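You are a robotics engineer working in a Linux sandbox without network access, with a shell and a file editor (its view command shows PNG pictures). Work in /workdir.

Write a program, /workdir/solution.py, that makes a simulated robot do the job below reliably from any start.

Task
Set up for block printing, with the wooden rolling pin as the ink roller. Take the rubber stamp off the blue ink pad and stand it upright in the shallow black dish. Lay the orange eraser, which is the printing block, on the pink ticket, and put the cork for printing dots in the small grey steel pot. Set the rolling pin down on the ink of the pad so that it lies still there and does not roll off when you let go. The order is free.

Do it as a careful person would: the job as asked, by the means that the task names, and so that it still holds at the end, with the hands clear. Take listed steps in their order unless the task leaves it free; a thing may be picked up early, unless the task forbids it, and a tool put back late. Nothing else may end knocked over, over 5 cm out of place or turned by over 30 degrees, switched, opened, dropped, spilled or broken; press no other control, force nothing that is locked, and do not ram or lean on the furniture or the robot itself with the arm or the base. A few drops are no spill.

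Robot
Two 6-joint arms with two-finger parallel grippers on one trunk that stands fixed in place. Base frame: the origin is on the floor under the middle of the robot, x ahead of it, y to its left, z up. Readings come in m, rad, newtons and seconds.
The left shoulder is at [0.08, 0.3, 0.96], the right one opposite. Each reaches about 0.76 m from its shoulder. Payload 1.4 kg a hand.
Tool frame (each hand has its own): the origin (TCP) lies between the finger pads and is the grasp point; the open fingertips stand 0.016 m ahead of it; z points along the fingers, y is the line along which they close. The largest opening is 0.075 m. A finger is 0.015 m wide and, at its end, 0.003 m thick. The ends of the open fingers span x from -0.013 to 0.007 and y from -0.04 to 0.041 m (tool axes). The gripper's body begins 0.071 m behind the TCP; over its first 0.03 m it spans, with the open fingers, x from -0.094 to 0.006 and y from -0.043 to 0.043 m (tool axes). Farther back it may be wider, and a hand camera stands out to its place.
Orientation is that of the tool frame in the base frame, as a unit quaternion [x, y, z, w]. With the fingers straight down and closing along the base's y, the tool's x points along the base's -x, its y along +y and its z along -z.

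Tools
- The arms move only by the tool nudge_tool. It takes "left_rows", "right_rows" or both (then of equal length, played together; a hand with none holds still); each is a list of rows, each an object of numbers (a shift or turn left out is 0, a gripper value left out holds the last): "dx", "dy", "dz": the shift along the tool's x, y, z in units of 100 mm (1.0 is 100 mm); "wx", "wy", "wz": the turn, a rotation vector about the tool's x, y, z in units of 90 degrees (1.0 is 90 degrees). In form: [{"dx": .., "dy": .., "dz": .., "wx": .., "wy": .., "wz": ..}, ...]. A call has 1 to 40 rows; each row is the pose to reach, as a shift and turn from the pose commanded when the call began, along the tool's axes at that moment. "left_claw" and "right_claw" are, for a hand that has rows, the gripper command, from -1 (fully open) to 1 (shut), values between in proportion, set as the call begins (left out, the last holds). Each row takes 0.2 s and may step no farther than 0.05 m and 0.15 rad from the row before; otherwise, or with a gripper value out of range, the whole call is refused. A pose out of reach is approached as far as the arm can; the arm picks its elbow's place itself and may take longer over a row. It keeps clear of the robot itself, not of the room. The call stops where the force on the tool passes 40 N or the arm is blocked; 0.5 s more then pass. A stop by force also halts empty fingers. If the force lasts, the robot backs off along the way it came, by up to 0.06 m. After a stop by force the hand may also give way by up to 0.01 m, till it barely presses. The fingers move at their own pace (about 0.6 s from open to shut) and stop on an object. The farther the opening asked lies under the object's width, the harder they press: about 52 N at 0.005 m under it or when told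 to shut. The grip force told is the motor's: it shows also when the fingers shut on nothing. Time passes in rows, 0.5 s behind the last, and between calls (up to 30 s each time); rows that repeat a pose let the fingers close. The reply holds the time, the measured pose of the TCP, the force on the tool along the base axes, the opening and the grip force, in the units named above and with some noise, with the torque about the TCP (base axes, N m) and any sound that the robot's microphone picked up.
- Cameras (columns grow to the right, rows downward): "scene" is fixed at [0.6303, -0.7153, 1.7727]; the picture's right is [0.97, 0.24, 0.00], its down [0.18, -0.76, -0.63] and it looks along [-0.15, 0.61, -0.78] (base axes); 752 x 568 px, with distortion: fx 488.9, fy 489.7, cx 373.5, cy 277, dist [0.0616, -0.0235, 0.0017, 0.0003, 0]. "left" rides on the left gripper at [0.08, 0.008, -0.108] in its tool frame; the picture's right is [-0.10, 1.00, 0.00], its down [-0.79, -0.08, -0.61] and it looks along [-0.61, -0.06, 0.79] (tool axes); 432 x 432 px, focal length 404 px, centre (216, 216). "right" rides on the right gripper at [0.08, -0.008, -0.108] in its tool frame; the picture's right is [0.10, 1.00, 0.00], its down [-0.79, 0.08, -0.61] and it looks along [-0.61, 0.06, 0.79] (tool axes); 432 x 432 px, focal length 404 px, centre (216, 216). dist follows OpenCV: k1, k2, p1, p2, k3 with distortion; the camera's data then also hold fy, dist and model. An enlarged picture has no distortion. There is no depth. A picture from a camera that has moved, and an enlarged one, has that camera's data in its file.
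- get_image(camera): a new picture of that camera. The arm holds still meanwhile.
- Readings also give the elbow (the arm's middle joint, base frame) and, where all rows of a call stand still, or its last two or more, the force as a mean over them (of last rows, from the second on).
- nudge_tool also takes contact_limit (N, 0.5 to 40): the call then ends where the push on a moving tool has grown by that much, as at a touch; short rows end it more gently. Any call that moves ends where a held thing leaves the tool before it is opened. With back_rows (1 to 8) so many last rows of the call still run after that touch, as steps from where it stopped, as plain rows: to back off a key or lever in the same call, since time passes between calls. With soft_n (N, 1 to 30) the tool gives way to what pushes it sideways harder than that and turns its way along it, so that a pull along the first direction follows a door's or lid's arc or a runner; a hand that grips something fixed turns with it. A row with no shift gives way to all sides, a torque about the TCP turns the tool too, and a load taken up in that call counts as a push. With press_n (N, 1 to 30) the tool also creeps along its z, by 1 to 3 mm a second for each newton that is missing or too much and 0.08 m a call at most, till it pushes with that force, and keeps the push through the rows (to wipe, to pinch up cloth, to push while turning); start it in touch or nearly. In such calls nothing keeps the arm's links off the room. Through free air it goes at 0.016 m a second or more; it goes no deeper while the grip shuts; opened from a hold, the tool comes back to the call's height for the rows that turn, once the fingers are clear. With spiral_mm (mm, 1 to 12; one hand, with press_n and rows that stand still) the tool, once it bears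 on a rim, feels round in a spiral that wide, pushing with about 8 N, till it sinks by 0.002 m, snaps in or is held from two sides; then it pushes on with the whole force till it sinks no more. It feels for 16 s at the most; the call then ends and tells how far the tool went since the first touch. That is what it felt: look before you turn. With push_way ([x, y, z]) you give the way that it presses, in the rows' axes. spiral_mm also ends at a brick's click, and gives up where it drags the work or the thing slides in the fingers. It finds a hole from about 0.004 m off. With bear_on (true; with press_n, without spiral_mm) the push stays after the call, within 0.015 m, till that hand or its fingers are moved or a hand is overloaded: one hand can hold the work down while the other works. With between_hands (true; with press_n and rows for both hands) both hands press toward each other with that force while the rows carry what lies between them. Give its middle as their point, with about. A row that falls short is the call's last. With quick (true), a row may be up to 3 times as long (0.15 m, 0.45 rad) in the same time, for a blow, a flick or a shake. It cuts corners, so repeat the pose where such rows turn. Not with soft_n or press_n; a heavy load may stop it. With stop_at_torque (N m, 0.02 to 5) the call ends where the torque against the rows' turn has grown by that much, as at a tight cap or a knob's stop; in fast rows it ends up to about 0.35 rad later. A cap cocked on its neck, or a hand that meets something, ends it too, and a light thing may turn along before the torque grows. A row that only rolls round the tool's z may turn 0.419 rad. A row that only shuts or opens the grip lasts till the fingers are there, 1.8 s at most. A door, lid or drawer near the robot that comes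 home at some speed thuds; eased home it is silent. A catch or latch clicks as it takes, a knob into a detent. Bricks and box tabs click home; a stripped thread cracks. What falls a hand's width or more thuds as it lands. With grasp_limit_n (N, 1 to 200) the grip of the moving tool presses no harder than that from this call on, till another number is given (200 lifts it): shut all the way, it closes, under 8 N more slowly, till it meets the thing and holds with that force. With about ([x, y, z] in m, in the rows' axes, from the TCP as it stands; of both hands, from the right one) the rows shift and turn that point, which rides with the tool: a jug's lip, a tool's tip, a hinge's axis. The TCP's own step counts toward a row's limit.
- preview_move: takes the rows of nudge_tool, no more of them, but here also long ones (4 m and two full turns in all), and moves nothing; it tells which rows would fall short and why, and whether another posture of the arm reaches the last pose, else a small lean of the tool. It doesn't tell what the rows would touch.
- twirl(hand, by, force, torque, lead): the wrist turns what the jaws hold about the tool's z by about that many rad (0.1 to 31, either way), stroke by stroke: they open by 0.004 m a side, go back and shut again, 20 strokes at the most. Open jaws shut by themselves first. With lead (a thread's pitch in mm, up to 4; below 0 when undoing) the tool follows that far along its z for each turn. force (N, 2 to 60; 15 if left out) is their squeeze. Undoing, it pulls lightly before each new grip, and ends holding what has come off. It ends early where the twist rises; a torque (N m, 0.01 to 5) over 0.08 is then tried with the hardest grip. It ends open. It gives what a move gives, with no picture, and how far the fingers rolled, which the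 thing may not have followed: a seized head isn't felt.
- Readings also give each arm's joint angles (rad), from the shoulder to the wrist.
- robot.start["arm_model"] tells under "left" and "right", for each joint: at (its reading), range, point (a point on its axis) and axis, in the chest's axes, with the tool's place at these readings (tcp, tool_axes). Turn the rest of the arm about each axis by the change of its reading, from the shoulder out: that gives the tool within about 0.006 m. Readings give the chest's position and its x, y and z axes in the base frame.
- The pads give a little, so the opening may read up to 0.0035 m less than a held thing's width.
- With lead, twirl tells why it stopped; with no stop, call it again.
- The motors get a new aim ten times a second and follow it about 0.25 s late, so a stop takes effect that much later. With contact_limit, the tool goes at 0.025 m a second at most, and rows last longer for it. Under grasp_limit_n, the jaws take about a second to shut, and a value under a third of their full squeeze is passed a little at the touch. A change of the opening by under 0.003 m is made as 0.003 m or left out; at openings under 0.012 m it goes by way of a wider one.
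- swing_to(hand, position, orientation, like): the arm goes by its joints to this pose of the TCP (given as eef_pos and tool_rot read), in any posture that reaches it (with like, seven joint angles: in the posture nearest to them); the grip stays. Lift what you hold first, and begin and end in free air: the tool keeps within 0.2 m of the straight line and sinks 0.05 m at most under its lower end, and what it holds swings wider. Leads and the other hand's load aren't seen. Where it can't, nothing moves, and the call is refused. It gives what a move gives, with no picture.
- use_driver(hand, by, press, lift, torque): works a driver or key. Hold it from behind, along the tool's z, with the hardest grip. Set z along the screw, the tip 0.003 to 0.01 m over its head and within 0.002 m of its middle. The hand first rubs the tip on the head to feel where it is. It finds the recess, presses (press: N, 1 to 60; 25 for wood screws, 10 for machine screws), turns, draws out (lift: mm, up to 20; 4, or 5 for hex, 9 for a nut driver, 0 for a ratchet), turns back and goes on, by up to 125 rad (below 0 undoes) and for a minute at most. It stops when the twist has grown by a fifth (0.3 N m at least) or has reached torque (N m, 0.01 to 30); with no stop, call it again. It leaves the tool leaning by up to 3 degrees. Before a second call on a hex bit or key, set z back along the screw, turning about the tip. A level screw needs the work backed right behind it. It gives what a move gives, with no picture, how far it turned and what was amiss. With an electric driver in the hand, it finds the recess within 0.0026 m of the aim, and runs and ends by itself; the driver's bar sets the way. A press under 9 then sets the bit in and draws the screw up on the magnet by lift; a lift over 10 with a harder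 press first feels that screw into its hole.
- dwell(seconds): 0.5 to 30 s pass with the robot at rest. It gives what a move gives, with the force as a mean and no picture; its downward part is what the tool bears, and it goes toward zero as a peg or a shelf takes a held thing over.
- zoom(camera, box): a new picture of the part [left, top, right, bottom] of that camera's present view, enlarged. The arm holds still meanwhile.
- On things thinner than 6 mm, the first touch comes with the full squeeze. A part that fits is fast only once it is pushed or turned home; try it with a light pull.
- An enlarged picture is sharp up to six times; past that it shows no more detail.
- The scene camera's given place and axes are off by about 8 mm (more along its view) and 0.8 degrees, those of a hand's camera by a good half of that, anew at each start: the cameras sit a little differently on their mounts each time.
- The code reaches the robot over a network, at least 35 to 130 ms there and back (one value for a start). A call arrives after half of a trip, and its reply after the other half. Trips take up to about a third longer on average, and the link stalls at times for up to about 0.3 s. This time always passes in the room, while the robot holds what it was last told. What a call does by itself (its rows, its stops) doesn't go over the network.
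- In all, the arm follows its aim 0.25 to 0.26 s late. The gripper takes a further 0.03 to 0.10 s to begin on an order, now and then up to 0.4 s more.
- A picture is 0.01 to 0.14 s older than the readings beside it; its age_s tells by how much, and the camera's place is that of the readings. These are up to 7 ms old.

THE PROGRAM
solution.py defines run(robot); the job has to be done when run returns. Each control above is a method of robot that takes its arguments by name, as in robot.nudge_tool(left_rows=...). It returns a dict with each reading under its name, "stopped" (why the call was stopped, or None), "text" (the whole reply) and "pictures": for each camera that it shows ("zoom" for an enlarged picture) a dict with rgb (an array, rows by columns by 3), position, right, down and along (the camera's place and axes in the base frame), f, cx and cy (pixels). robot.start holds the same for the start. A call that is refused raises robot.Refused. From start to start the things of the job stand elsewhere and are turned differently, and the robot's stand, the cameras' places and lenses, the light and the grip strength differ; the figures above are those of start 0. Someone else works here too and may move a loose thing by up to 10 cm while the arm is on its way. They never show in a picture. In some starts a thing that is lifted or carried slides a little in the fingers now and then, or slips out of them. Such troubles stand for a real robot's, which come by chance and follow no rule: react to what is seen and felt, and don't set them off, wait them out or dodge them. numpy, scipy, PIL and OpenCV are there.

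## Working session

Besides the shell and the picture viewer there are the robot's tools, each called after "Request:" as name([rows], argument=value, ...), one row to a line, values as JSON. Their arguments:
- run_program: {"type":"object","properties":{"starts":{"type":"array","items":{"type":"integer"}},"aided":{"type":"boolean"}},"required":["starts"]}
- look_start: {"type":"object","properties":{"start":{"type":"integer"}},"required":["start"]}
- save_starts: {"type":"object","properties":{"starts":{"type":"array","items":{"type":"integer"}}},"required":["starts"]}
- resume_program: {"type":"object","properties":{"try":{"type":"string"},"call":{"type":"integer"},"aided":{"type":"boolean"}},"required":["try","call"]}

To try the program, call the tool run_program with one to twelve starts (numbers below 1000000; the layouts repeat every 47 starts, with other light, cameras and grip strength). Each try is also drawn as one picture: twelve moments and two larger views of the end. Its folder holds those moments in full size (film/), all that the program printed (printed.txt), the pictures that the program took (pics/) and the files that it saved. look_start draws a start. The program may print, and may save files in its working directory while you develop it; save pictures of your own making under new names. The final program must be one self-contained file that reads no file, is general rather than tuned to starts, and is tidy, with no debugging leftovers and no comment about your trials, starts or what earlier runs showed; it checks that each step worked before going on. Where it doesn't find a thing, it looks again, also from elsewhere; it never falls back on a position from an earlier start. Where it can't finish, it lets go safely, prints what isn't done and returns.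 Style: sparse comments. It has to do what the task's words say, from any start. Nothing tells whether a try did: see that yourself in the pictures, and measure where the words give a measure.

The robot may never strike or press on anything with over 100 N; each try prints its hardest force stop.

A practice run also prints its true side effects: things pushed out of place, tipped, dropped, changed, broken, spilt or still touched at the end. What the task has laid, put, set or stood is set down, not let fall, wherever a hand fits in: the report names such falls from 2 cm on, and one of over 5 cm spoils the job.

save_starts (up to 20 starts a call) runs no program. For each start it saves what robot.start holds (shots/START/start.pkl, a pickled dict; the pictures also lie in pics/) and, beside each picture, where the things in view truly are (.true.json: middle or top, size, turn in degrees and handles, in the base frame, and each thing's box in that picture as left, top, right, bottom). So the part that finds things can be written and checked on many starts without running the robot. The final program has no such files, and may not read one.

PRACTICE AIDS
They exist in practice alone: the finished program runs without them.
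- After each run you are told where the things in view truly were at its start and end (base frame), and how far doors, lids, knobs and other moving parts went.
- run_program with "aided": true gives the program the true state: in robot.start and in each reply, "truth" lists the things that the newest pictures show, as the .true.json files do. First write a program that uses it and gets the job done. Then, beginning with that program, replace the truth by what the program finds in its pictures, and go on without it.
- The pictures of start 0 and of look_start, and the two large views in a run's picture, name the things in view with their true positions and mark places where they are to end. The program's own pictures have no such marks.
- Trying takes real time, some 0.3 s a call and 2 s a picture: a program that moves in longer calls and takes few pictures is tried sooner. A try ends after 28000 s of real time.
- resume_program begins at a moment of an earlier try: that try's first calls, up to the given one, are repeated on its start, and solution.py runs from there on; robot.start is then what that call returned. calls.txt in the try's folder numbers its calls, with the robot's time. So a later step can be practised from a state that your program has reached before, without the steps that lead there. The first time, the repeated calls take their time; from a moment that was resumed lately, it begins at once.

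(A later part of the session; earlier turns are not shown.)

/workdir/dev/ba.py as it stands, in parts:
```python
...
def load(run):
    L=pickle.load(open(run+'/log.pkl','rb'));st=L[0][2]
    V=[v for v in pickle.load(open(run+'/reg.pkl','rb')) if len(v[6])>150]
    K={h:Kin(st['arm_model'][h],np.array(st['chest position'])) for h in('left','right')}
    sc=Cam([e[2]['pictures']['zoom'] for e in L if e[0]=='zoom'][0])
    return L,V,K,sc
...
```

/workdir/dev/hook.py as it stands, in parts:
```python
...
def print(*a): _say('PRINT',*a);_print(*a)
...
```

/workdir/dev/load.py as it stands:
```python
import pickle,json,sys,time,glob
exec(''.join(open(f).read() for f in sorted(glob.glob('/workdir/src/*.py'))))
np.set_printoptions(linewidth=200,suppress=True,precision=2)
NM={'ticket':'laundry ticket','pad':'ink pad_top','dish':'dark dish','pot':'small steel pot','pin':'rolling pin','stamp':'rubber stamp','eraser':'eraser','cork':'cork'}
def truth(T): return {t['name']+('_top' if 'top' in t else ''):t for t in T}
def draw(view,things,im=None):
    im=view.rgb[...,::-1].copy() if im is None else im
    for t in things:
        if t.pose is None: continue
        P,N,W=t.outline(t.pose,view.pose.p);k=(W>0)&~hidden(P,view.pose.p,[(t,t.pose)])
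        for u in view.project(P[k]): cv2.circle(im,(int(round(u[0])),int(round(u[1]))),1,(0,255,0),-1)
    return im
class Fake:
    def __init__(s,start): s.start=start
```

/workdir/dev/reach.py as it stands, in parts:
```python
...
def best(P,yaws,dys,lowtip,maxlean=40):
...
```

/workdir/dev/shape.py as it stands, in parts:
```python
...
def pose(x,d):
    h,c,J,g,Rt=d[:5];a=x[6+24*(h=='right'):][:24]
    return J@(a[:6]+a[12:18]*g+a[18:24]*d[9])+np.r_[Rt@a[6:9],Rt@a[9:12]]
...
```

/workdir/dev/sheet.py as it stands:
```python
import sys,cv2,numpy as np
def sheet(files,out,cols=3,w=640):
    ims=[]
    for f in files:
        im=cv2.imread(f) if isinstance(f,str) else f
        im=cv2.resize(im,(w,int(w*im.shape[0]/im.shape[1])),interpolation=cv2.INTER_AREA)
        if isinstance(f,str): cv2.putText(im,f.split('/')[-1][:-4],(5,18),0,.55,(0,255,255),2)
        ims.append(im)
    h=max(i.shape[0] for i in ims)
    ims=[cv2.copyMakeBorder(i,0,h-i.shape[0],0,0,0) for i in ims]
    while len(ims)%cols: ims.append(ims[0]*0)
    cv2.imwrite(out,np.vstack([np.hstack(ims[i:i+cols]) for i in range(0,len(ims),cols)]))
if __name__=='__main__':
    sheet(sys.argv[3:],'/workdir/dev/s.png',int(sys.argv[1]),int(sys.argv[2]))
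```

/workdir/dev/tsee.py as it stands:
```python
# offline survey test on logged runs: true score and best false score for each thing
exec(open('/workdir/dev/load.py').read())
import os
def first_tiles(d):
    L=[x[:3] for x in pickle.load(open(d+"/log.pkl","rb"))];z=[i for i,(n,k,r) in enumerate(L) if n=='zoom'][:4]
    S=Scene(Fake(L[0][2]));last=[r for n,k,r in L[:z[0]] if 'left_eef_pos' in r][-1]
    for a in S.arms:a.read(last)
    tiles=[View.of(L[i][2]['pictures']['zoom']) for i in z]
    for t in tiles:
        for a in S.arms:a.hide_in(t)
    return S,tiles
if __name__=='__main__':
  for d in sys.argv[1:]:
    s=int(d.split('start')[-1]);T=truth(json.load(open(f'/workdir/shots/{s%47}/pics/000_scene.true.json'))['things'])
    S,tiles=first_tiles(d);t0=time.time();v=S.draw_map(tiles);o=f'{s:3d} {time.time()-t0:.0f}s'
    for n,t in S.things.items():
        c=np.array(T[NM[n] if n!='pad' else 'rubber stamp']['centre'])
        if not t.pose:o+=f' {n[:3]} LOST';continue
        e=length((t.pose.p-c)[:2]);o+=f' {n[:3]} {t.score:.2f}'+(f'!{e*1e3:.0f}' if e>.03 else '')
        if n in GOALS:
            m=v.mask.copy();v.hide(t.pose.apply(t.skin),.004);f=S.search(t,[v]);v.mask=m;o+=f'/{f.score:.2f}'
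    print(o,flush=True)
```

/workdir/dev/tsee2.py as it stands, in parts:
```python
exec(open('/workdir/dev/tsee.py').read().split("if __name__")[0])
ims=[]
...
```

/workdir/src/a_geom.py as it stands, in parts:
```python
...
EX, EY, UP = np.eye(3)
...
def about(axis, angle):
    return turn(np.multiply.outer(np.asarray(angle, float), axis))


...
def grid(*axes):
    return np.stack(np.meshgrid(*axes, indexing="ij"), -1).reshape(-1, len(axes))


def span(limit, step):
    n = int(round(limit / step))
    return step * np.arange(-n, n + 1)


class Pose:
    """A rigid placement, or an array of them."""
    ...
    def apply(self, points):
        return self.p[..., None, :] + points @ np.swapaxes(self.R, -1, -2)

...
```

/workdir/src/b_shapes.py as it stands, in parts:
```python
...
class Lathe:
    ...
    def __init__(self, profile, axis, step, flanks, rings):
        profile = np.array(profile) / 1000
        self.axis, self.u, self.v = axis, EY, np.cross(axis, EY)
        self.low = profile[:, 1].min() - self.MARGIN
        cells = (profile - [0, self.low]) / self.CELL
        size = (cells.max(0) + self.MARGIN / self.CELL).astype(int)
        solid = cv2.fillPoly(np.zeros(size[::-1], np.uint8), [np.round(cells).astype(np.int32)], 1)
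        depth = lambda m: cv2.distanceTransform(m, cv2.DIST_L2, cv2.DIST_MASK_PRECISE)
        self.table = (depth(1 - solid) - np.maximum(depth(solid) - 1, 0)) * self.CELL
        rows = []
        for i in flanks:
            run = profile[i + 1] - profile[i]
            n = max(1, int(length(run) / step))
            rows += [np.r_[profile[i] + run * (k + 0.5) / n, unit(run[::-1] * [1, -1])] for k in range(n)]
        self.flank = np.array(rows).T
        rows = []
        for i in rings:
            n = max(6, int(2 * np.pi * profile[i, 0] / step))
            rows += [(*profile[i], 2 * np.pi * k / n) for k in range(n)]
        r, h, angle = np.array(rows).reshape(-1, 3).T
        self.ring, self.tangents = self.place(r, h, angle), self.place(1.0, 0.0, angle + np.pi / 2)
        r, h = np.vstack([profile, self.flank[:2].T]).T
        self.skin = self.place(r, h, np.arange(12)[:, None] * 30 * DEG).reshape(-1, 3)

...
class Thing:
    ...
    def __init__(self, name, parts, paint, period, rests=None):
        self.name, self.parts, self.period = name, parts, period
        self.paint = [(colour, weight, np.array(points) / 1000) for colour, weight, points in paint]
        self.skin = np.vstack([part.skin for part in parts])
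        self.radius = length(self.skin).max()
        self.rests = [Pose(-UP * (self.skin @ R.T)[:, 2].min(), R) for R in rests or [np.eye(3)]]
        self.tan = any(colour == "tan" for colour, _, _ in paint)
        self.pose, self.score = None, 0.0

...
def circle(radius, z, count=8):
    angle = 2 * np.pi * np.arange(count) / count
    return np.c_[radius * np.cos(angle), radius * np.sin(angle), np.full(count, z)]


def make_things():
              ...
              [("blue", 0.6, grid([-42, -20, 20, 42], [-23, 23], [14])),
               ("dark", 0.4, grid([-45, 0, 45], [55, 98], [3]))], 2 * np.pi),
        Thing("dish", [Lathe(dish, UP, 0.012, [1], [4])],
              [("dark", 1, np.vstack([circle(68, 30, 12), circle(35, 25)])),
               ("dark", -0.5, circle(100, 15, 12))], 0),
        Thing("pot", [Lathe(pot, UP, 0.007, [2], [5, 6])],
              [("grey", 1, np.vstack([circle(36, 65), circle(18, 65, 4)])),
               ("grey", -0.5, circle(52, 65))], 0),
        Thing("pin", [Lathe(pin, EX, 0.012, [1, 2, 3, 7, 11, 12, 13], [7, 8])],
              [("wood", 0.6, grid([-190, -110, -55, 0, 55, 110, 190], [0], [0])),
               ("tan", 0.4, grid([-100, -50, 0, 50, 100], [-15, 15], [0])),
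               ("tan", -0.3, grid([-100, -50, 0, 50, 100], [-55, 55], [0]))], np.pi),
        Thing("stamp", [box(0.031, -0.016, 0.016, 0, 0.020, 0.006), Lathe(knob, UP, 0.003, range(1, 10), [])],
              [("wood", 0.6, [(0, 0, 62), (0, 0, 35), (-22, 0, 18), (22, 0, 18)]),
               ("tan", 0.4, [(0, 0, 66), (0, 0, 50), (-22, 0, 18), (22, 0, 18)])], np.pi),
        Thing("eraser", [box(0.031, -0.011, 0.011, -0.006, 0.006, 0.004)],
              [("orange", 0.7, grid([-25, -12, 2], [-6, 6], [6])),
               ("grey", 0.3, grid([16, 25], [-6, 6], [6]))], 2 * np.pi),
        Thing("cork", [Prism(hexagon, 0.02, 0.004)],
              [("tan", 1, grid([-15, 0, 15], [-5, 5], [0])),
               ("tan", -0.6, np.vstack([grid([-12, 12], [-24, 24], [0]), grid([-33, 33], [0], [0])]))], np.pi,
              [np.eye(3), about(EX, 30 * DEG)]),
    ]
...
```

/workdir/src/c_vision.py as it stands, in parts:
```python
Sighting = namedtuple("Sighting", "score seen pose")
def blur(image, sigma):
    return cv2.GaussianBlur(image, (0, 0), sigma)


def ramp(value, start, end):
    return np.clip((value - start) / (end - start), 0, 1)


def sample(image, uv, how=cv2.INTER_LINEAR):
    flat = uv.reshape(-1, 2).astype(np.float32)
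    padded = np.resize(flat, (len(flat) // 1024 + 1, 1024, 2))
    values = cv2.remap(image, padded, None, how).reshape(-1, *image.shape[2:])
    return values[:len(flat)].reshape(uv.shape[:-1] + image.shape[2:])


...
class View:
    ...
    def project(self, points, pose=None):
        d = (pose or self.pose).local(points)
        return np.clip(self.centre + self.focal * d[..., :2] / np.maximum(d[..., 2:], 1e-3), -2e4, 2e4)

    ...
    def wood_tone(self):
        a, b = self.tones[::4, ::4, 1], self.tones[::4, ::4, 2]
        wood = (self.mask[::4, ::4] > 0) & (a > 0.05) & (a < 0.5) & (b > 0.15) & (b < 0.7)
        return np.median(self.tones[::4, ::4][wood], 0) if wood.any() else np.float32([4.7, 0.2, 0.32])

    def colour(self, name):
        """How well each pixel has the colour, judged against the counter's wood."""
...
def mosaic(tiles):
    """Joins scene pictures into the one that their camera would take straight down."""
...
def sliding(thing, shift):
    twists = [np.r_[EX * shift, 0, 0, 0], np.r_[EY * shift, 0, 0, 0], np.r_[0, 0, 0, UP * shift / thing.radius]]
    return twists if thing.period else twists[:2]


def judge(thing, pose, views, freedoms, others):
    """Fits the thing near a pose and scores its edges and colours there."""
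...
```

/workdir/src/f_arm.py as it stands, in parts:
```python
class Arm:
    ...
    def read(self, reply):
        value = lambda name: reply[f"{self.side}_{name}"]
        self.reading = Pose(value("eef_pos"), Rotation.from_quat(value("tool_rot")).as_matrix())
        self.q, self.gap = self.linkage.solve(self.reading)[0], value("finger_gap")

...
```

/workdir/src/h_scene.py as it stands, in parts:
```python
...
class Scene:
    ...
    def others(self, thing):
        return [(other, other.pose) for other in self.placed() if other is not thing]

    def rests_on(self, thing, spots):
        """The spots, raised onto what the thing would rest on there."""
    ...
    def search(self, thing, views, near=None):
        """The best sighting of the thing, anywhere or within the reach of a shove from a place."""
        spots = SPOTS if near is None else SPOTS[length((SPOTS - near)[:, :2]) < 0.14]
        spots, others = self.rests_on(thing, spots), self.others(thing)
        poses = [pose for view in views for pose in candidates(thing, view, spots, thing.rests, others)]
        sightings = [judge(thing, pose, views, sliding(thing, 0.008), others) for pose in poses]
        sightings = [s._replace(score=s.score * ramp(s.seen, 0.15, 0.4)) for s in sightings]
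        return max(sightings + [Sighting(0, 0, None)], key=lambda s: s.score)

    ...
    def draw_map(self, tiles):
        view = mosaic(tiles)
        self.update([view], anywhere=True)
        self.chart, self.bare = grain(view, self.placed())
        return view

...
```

View /workdir/dev/s.png

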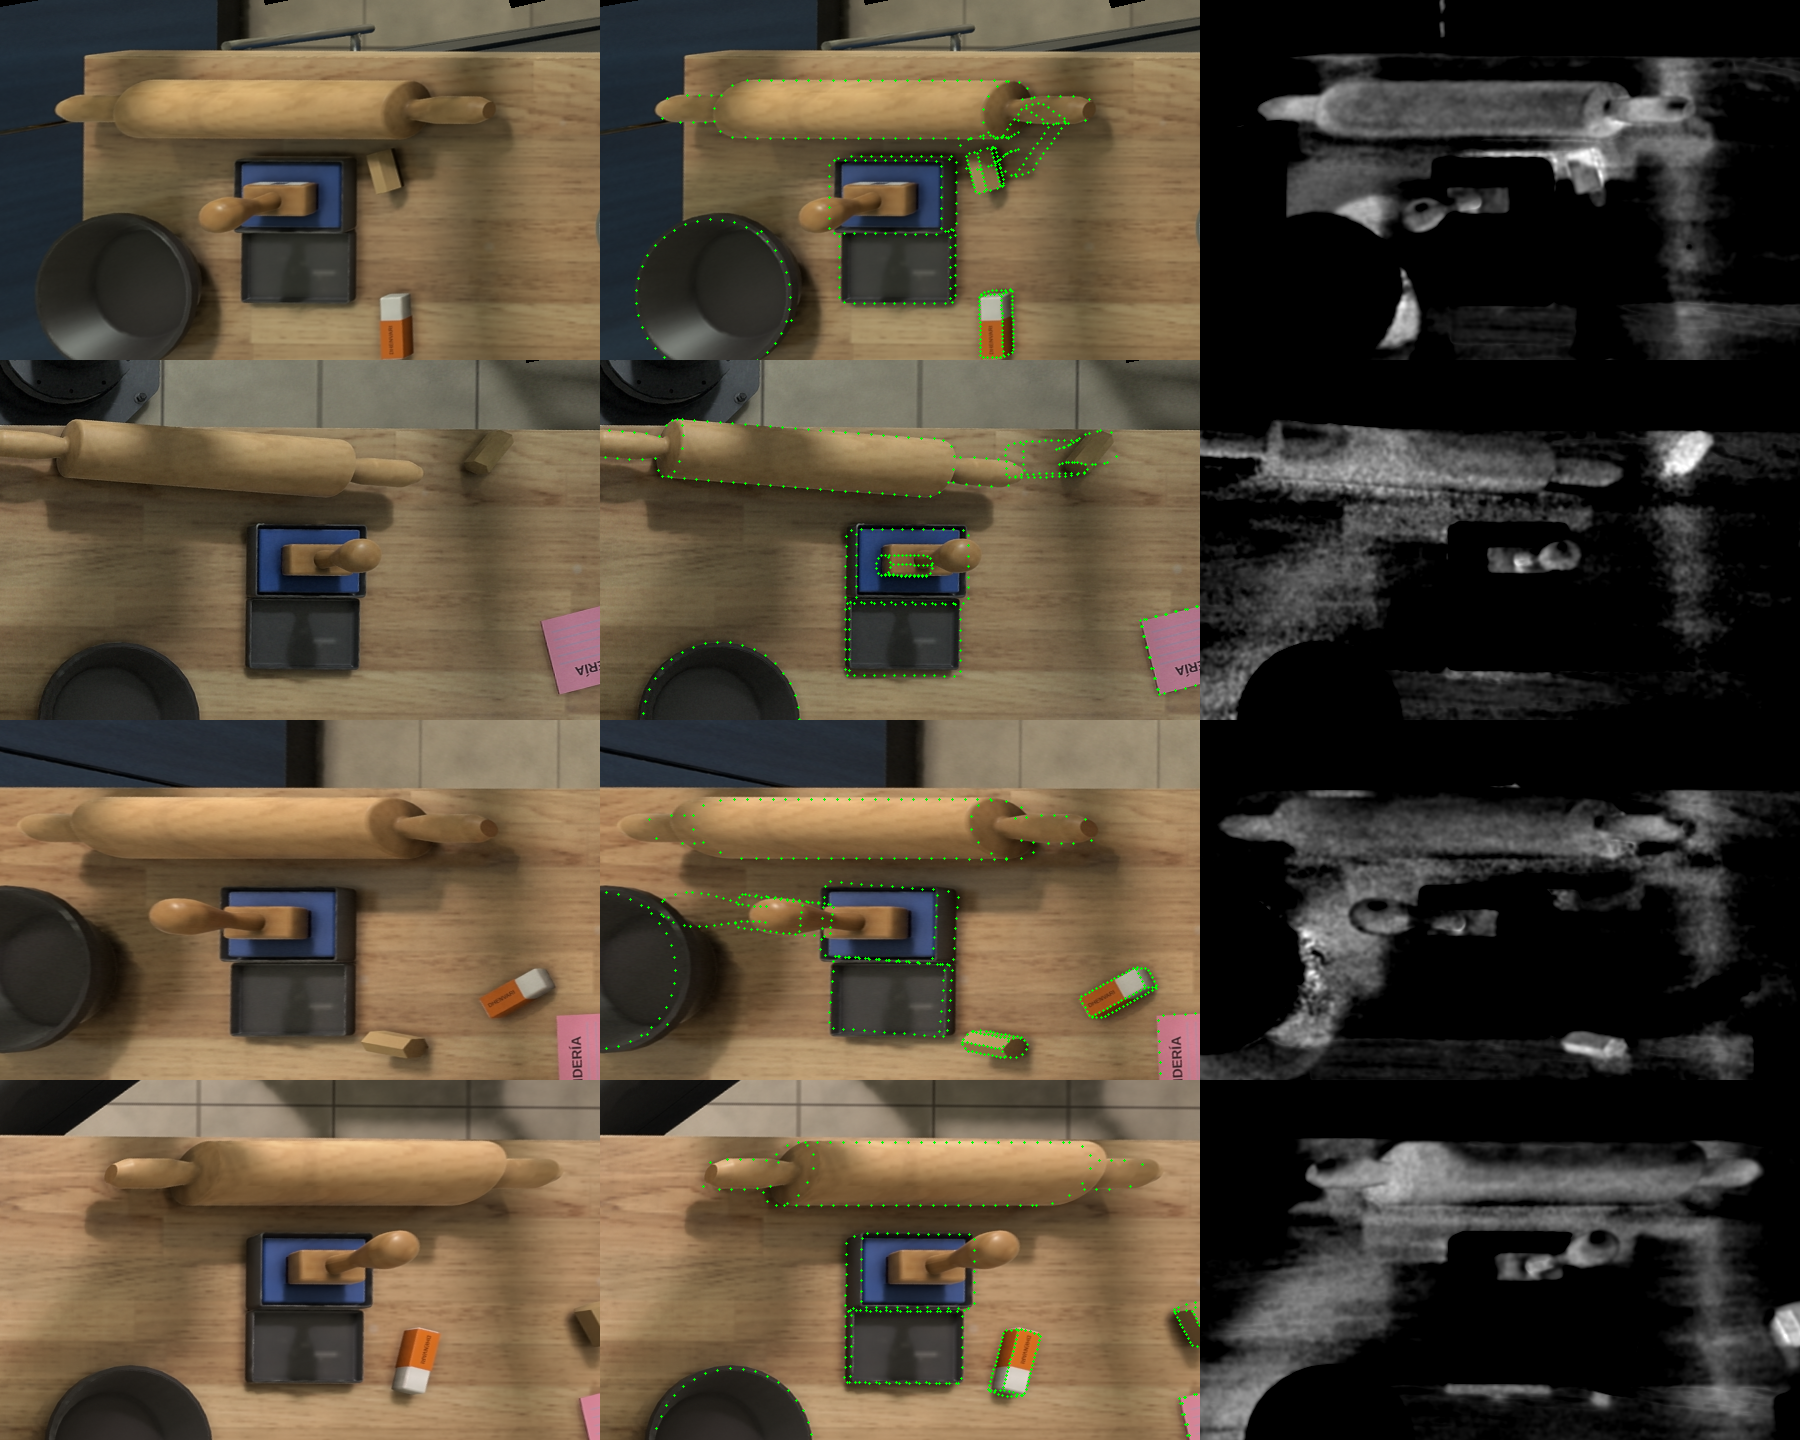

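```bash
cd /workdir; cat > dev/tcol.py <<'E'
exec(open('/workdir/dev/tsee.py').read().split("if __name__")[0])
out={}
for d in sorted(glob.glob('runs/009*'))+['runs/010_start12','runs/010_start3']:
    S,tiles=first_tiles(d);v=mosaic(tiles);th=S.things
    for n,t in th.items():
        if n=='stamp':
            spots=S.rests_on(t,th['pad'].pose.p+grid(span(.015,.005),span(.015,.005),[0]))
            t.paint_=t.paint
            c=[judge(t,Pose(p,about(UP,th['pad'].pose.yaw)),[v],sliding(t,.008),S.others(t)) for p in spots[::4]]
            s=max(c,key=lambda s:s.score)
        else: s=S.search(t,[v])
        t.pose=s.pose;t.score=s.score
    out[d]={n:(t.pose.p,t.pose.R) for n,t in th.items()}
    w=v.wood_tone();o=f"{d[-7:]} wood {w} sta {th['stamp'].score:.2f}"
    for n,pts in (('stamp',[(0,0,62),(0,0,55),(-22,0,20),(22,0,20)]),('pin',grid([-100,-50,0,50,100],[-15,0,15],[0])),('cork',grid([-10,0,10],[-4,4],[0]))):
        T=sample(blur(v.tones,1.5),v.project(th[n].pose.apply(np.array(pts)/1000)))-w
        o+=f' | {n} {T.mean(0)}'
    wood=v.colour('wood')>.8;T=(blur(v.tones,1.5)-w)[wood&(v.mask>0)]
    print(o,'| sd',T.std(0))
pickle.dump(out,open('dev/poses.pkl','wb'))
E
python3 dev/tcol.py
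```

```text
start13 wood [4.72 0.16 0.33] sta 0.64 | stamp [-0.49  0.12  0.23] | pin [-0.14  0.04  0.12] | cork [-0.16  0.02  0.15] | sd [0.32 0.04 0.06]
_start2 wood [4.93 0.15 0.32] sta 0.66 | stamp [-0.05  0.09  0.16] | pin [0.06 0.02 0.07] | cork [-0.17 -0.01  0.11] | sd [0.32 0.03 0.04]
start31 wood [4.7  0.18 0.33] sta 0.60 | stamp [-0.13  0.12  0.17] | pin [0.22 0.03 0.08] | cork [-0.14  0.    0.09] | sd [0.28 0.04 0.05]
_start4 wood [4.68 0.15 0.29] sta 0.68 | stamp [-0.23  0.09  0.17] | pin [-0.12  0.03  0.1 ] | cork [-0.29 -0.01  0.13] | sd [0.25 0.04 0.06]
start45 wood [4.73 0.18 0.32] sta 0.65 | stamp [-0.21  0.1   0.17] | pin [0.03 0.03 0.08] | cork [ 0.11 -0.02  0.07] | sd [0.26 0.03 0.04]
_start5 wood [4.81 0.21 0.31] sta 0.59 | stamp [-0.41  0.14  0.21] | pin [-0.05  0.05  0.11] | cork [0.03 0.01 0.08] | sd [0.31 0.05 0.06]
start50 wood [4.9  0.2  0.29] sta 0.66 | stamp [-0.26  0.1   0.16] | pin [-0.03  0.03  0.09] | cork [-0.23  0.02  0.11] | sd [0.25 0.04 0.05]
_start9 wood [4.84 0.21 0.3 ] sta 0.65 | stamp [-0.35  0.11  0.19] | pin [-0.12  0.05  0.12] | cork [-0.34  0.03  0.14] | sd [0.34 0.05 0.06]
start12 wood [4.65 0.19 0.32] sta 0.65 | stamp [-0.26  0.11  0.19] | pin [0.   0.04 0.1 ] | cork [-0.28 -0.    0.14] | sd [0.29 0.04 0.05]
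_start3 wood [4.61 0.21 0.3 ] sta 0.65 | stamp [-0.09  0.09  0.17] | pin [0.03 0.03 0.1 ] | cork [-0.11  0.    0.1 ] | sd [0.26 0.05 0.06]
```

```bash
cd /workdir; cat > dev/ed.py <<'E'
def sub(f,a,b):
    f='/workdir/src/'+f if '/' not in f else f
    s=open(f).read();assert s.count(a)==1,(f,s.count(a),a);open(f,'w').write(s.replace(a,b))
E
python3 - <<'E'
exec(open('dev/ed.py').read())
sub('b_shapes.py','''              [("wood", 0.6, grid([-190, -110, -55, 0, 55, 110, 190], [0], [0])),
               ("tan", 0.4, grid([-100, -50, 0, 50, 100], [-15, 15], [0])),
               ("tan", -0.3, grid([-100, -50, 0, 50, 100], [-55, 55], [0]))], np.pi),''','''              [("tan", 1.2, np.vstack([grid(span(110, 44), [-15, 15], [0]), grid([-190, -160, 160, 190], [0], [0])])),
               ("wood", 0.25, grid([-190, -110, -55, 0, 55, 110, 190], [0], [0])),
               ("tan", -0.9, np.vstack([grid(span(110, 44), [-50, 50], [0]), grid([-170, 170], [-30, 30], [0])]))], np.pi),''')
sub('b_shapes.py','''              [("wood", 0.6, [(0, 0, 62), (0, 0, 35), (-22, 0, 18), (22, 0, 18)]),
               ("tan", 0.4, [(0, 0, 66), (0, 0, 50), (-22, 0, 18), (22, 0, 18)])], np.pi),''','''              [("brown", 1, np.vstack([circle(7, 62, 4), [(0, 0, 35)], grid([-22, 22], [-8, 8], [15])])),
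               ("brown", -0.5, np.vstack([circle(28, 62, 6), circle(48, 10, 6)]))], np.pi),''')
sub('b_shapes.py','self.tan = any(colour == "tan" for colour, _, _ in paint)','self.tan = any(colour in ("tan", "brown") for colour, _, _ in paint)')
sub('c_vision.py','''                pink=''','''                brown=ramp(a, 0.01, 0.07) * ramp(a, 0.32, 0.22) * ramp(b, 0.05, 0.13),
                pink=''')
E
python3 dev/tsee.py runs/009* runs/010*
```

```text
 13 3s tic 0.80 pad 0.60 dis 0.75 pot 0.66 pin 0.56/0.39 sta 0.70/0.29 era 0.86/0.29 cor 0.69/0.51
  2 2s tic 0.87!37 pad 0.82!50 dis 0.82!63 pot 0.68!33 pin 0.65!53/0.41 sta 0.67!48/0.00 era 0.77!47/0.24 cor 0.63!44/0.42
 31 3s tic 0.88 pad 0.75 dis 0.69!34 pot 0.71 pin 0.63!30/0.44 sta 0.70!34/0.00 era 0.76/0.29 cor 0.63/0.57
  4 2s tic 0.94 pad 0.64 dis 0.77 pot 0.66 pin 0.73/0.49 sta 0.69/0.00 era 0.62/0.00 cor 0.64/0.40
 45 2s tic 0.91 pad 0.75 dis 0.67 pot 0.67 pin 0.58/0.44 sta 0.68/0.27 era 0.86/0.19 cor 0.67/0.40
  5 2s tic 0.73 pad 0.63!31 dis 0.68!48 pot 0.68 pin 0.51!38/0.47 sta 0.73!33/0.59 era 0.88/0.34 cor 0.66/0.45
 50 2s tic 0.72!35 pad 0.75 dis 0.75 pot 0.60!46 pin 0.49/0.45 sta 0.66/0.37 era 0.87!35/0.27 cor 0.68/0.41
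  9 3s tic 0.92 pad 0.75 dis 0.72 pot 0.67 pin 0.49/0.43 sta 0.70/0.44 era 0.75/0.34 cor 0.61/0.44
 12 2s tic 0.89 pad 0.74!32 dis 0.86!44 pot 0.66 pin 0.68!35/0.41 sta 0.67!35/0.58 era 0.79!32/0.36 cor 0.65/0.52
  3 2s tic 0.94 pad 0.69 dis 0.77 pot 0.68!30 pin 0.66/0.49 sta 0.69/0.00 era 0.86/0.22 cor 0.70/0.45
```

```bash
cd /workdir; python3 - <<'E'
exec(open('dev/ed.py').read())
sub('b_shapes.py','n = max(6, int(2 * np.pi * profile[i, 0] / step))','n = max(8, int(2 * np.pi * profile[i, 0] / min(step, 0.007)))')
sub('b_shapes.py','[1, 2, 3, 7, 11, 12, 13], [7, 8])]','[1, 2, 3, 7, 11, 12, 13], [1, 7, 8, 14])]')
sub('h_scene.py','''        return max(sightings + [Sighting(0, 0, None)], key=lambda s: s.score)''','''        best = max(sightings + [Sighting(0, 0, None)], key=lambda s: s.score)
        return judge(thing, best.pose, views, sliding(thing, 0.008), others) if best.score > 0.4 else best''')
E
cat > dev/tpin.py <<'E'
exec(open('/workdir/dev/tsee.py').read().split("if __name__")[0])
ims=[]
for d in sys.argv[1:]:
    s=int(d.split('start')[-1]);T=truth(json.load(open(f'/workdir/shots/{s%47}/pics/000_scene.true.json'))['things'])
    S,tiles=first_tiles(d);v=S.draw_map(tiles)
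    ns=[n for n in S.things if n!='pin'];A=np.array([np.r_[S.things[n].pose.p[:2],1] for n in ns]);B=np.array([T[NM[n] if n!='pad' else 'rubber stamp']['centre'][:2] for n in ns])
    M=np.linalg.lstsq(A,B,rcond=None)[0];p=S.things['pin']
    print(s,f'{p.score:.2f}',(np.r_[p.pose.p[:2],1]@M-T['rolling pin']['centre'][:2])*1e3,'res',abs(A@M-B).max().round(4))
    c=v.project(p.pose.p[None])[0].astype(int);ims.append(draw(v,[p])[c[1]-60:c[1]+60,max(c[0]-280,0):][:,:560])
exec(open('dev/sheet.py').read().split("if __name__")[0]);sheet(ims,'dev/s.png',2,840)
E
python3 dev/tpin.py runs/009* runs/010*
```

```text
13 0.55 [1.75 2.45] res 0.001
2 0.59 [0.58 2.16] res 0.0024
31 0.64 [ 1.08 -0.63] res 0.0042
4 0.67 [-1.85 -0.91] res 0.0045
45 0.55 [ 0.98 -1.97] res 0.0029
5 0.49 [-1.32 10.27] res 0.0032
50 0.49 [-2.01 -9.8 ] res 0.0024
9 0.50 [-0.89 -0.78] res 0.0017
12 0.64 [1.45 3.13] res 0.004
3 0.63 [-0.23  2.24] res 0.0024
```

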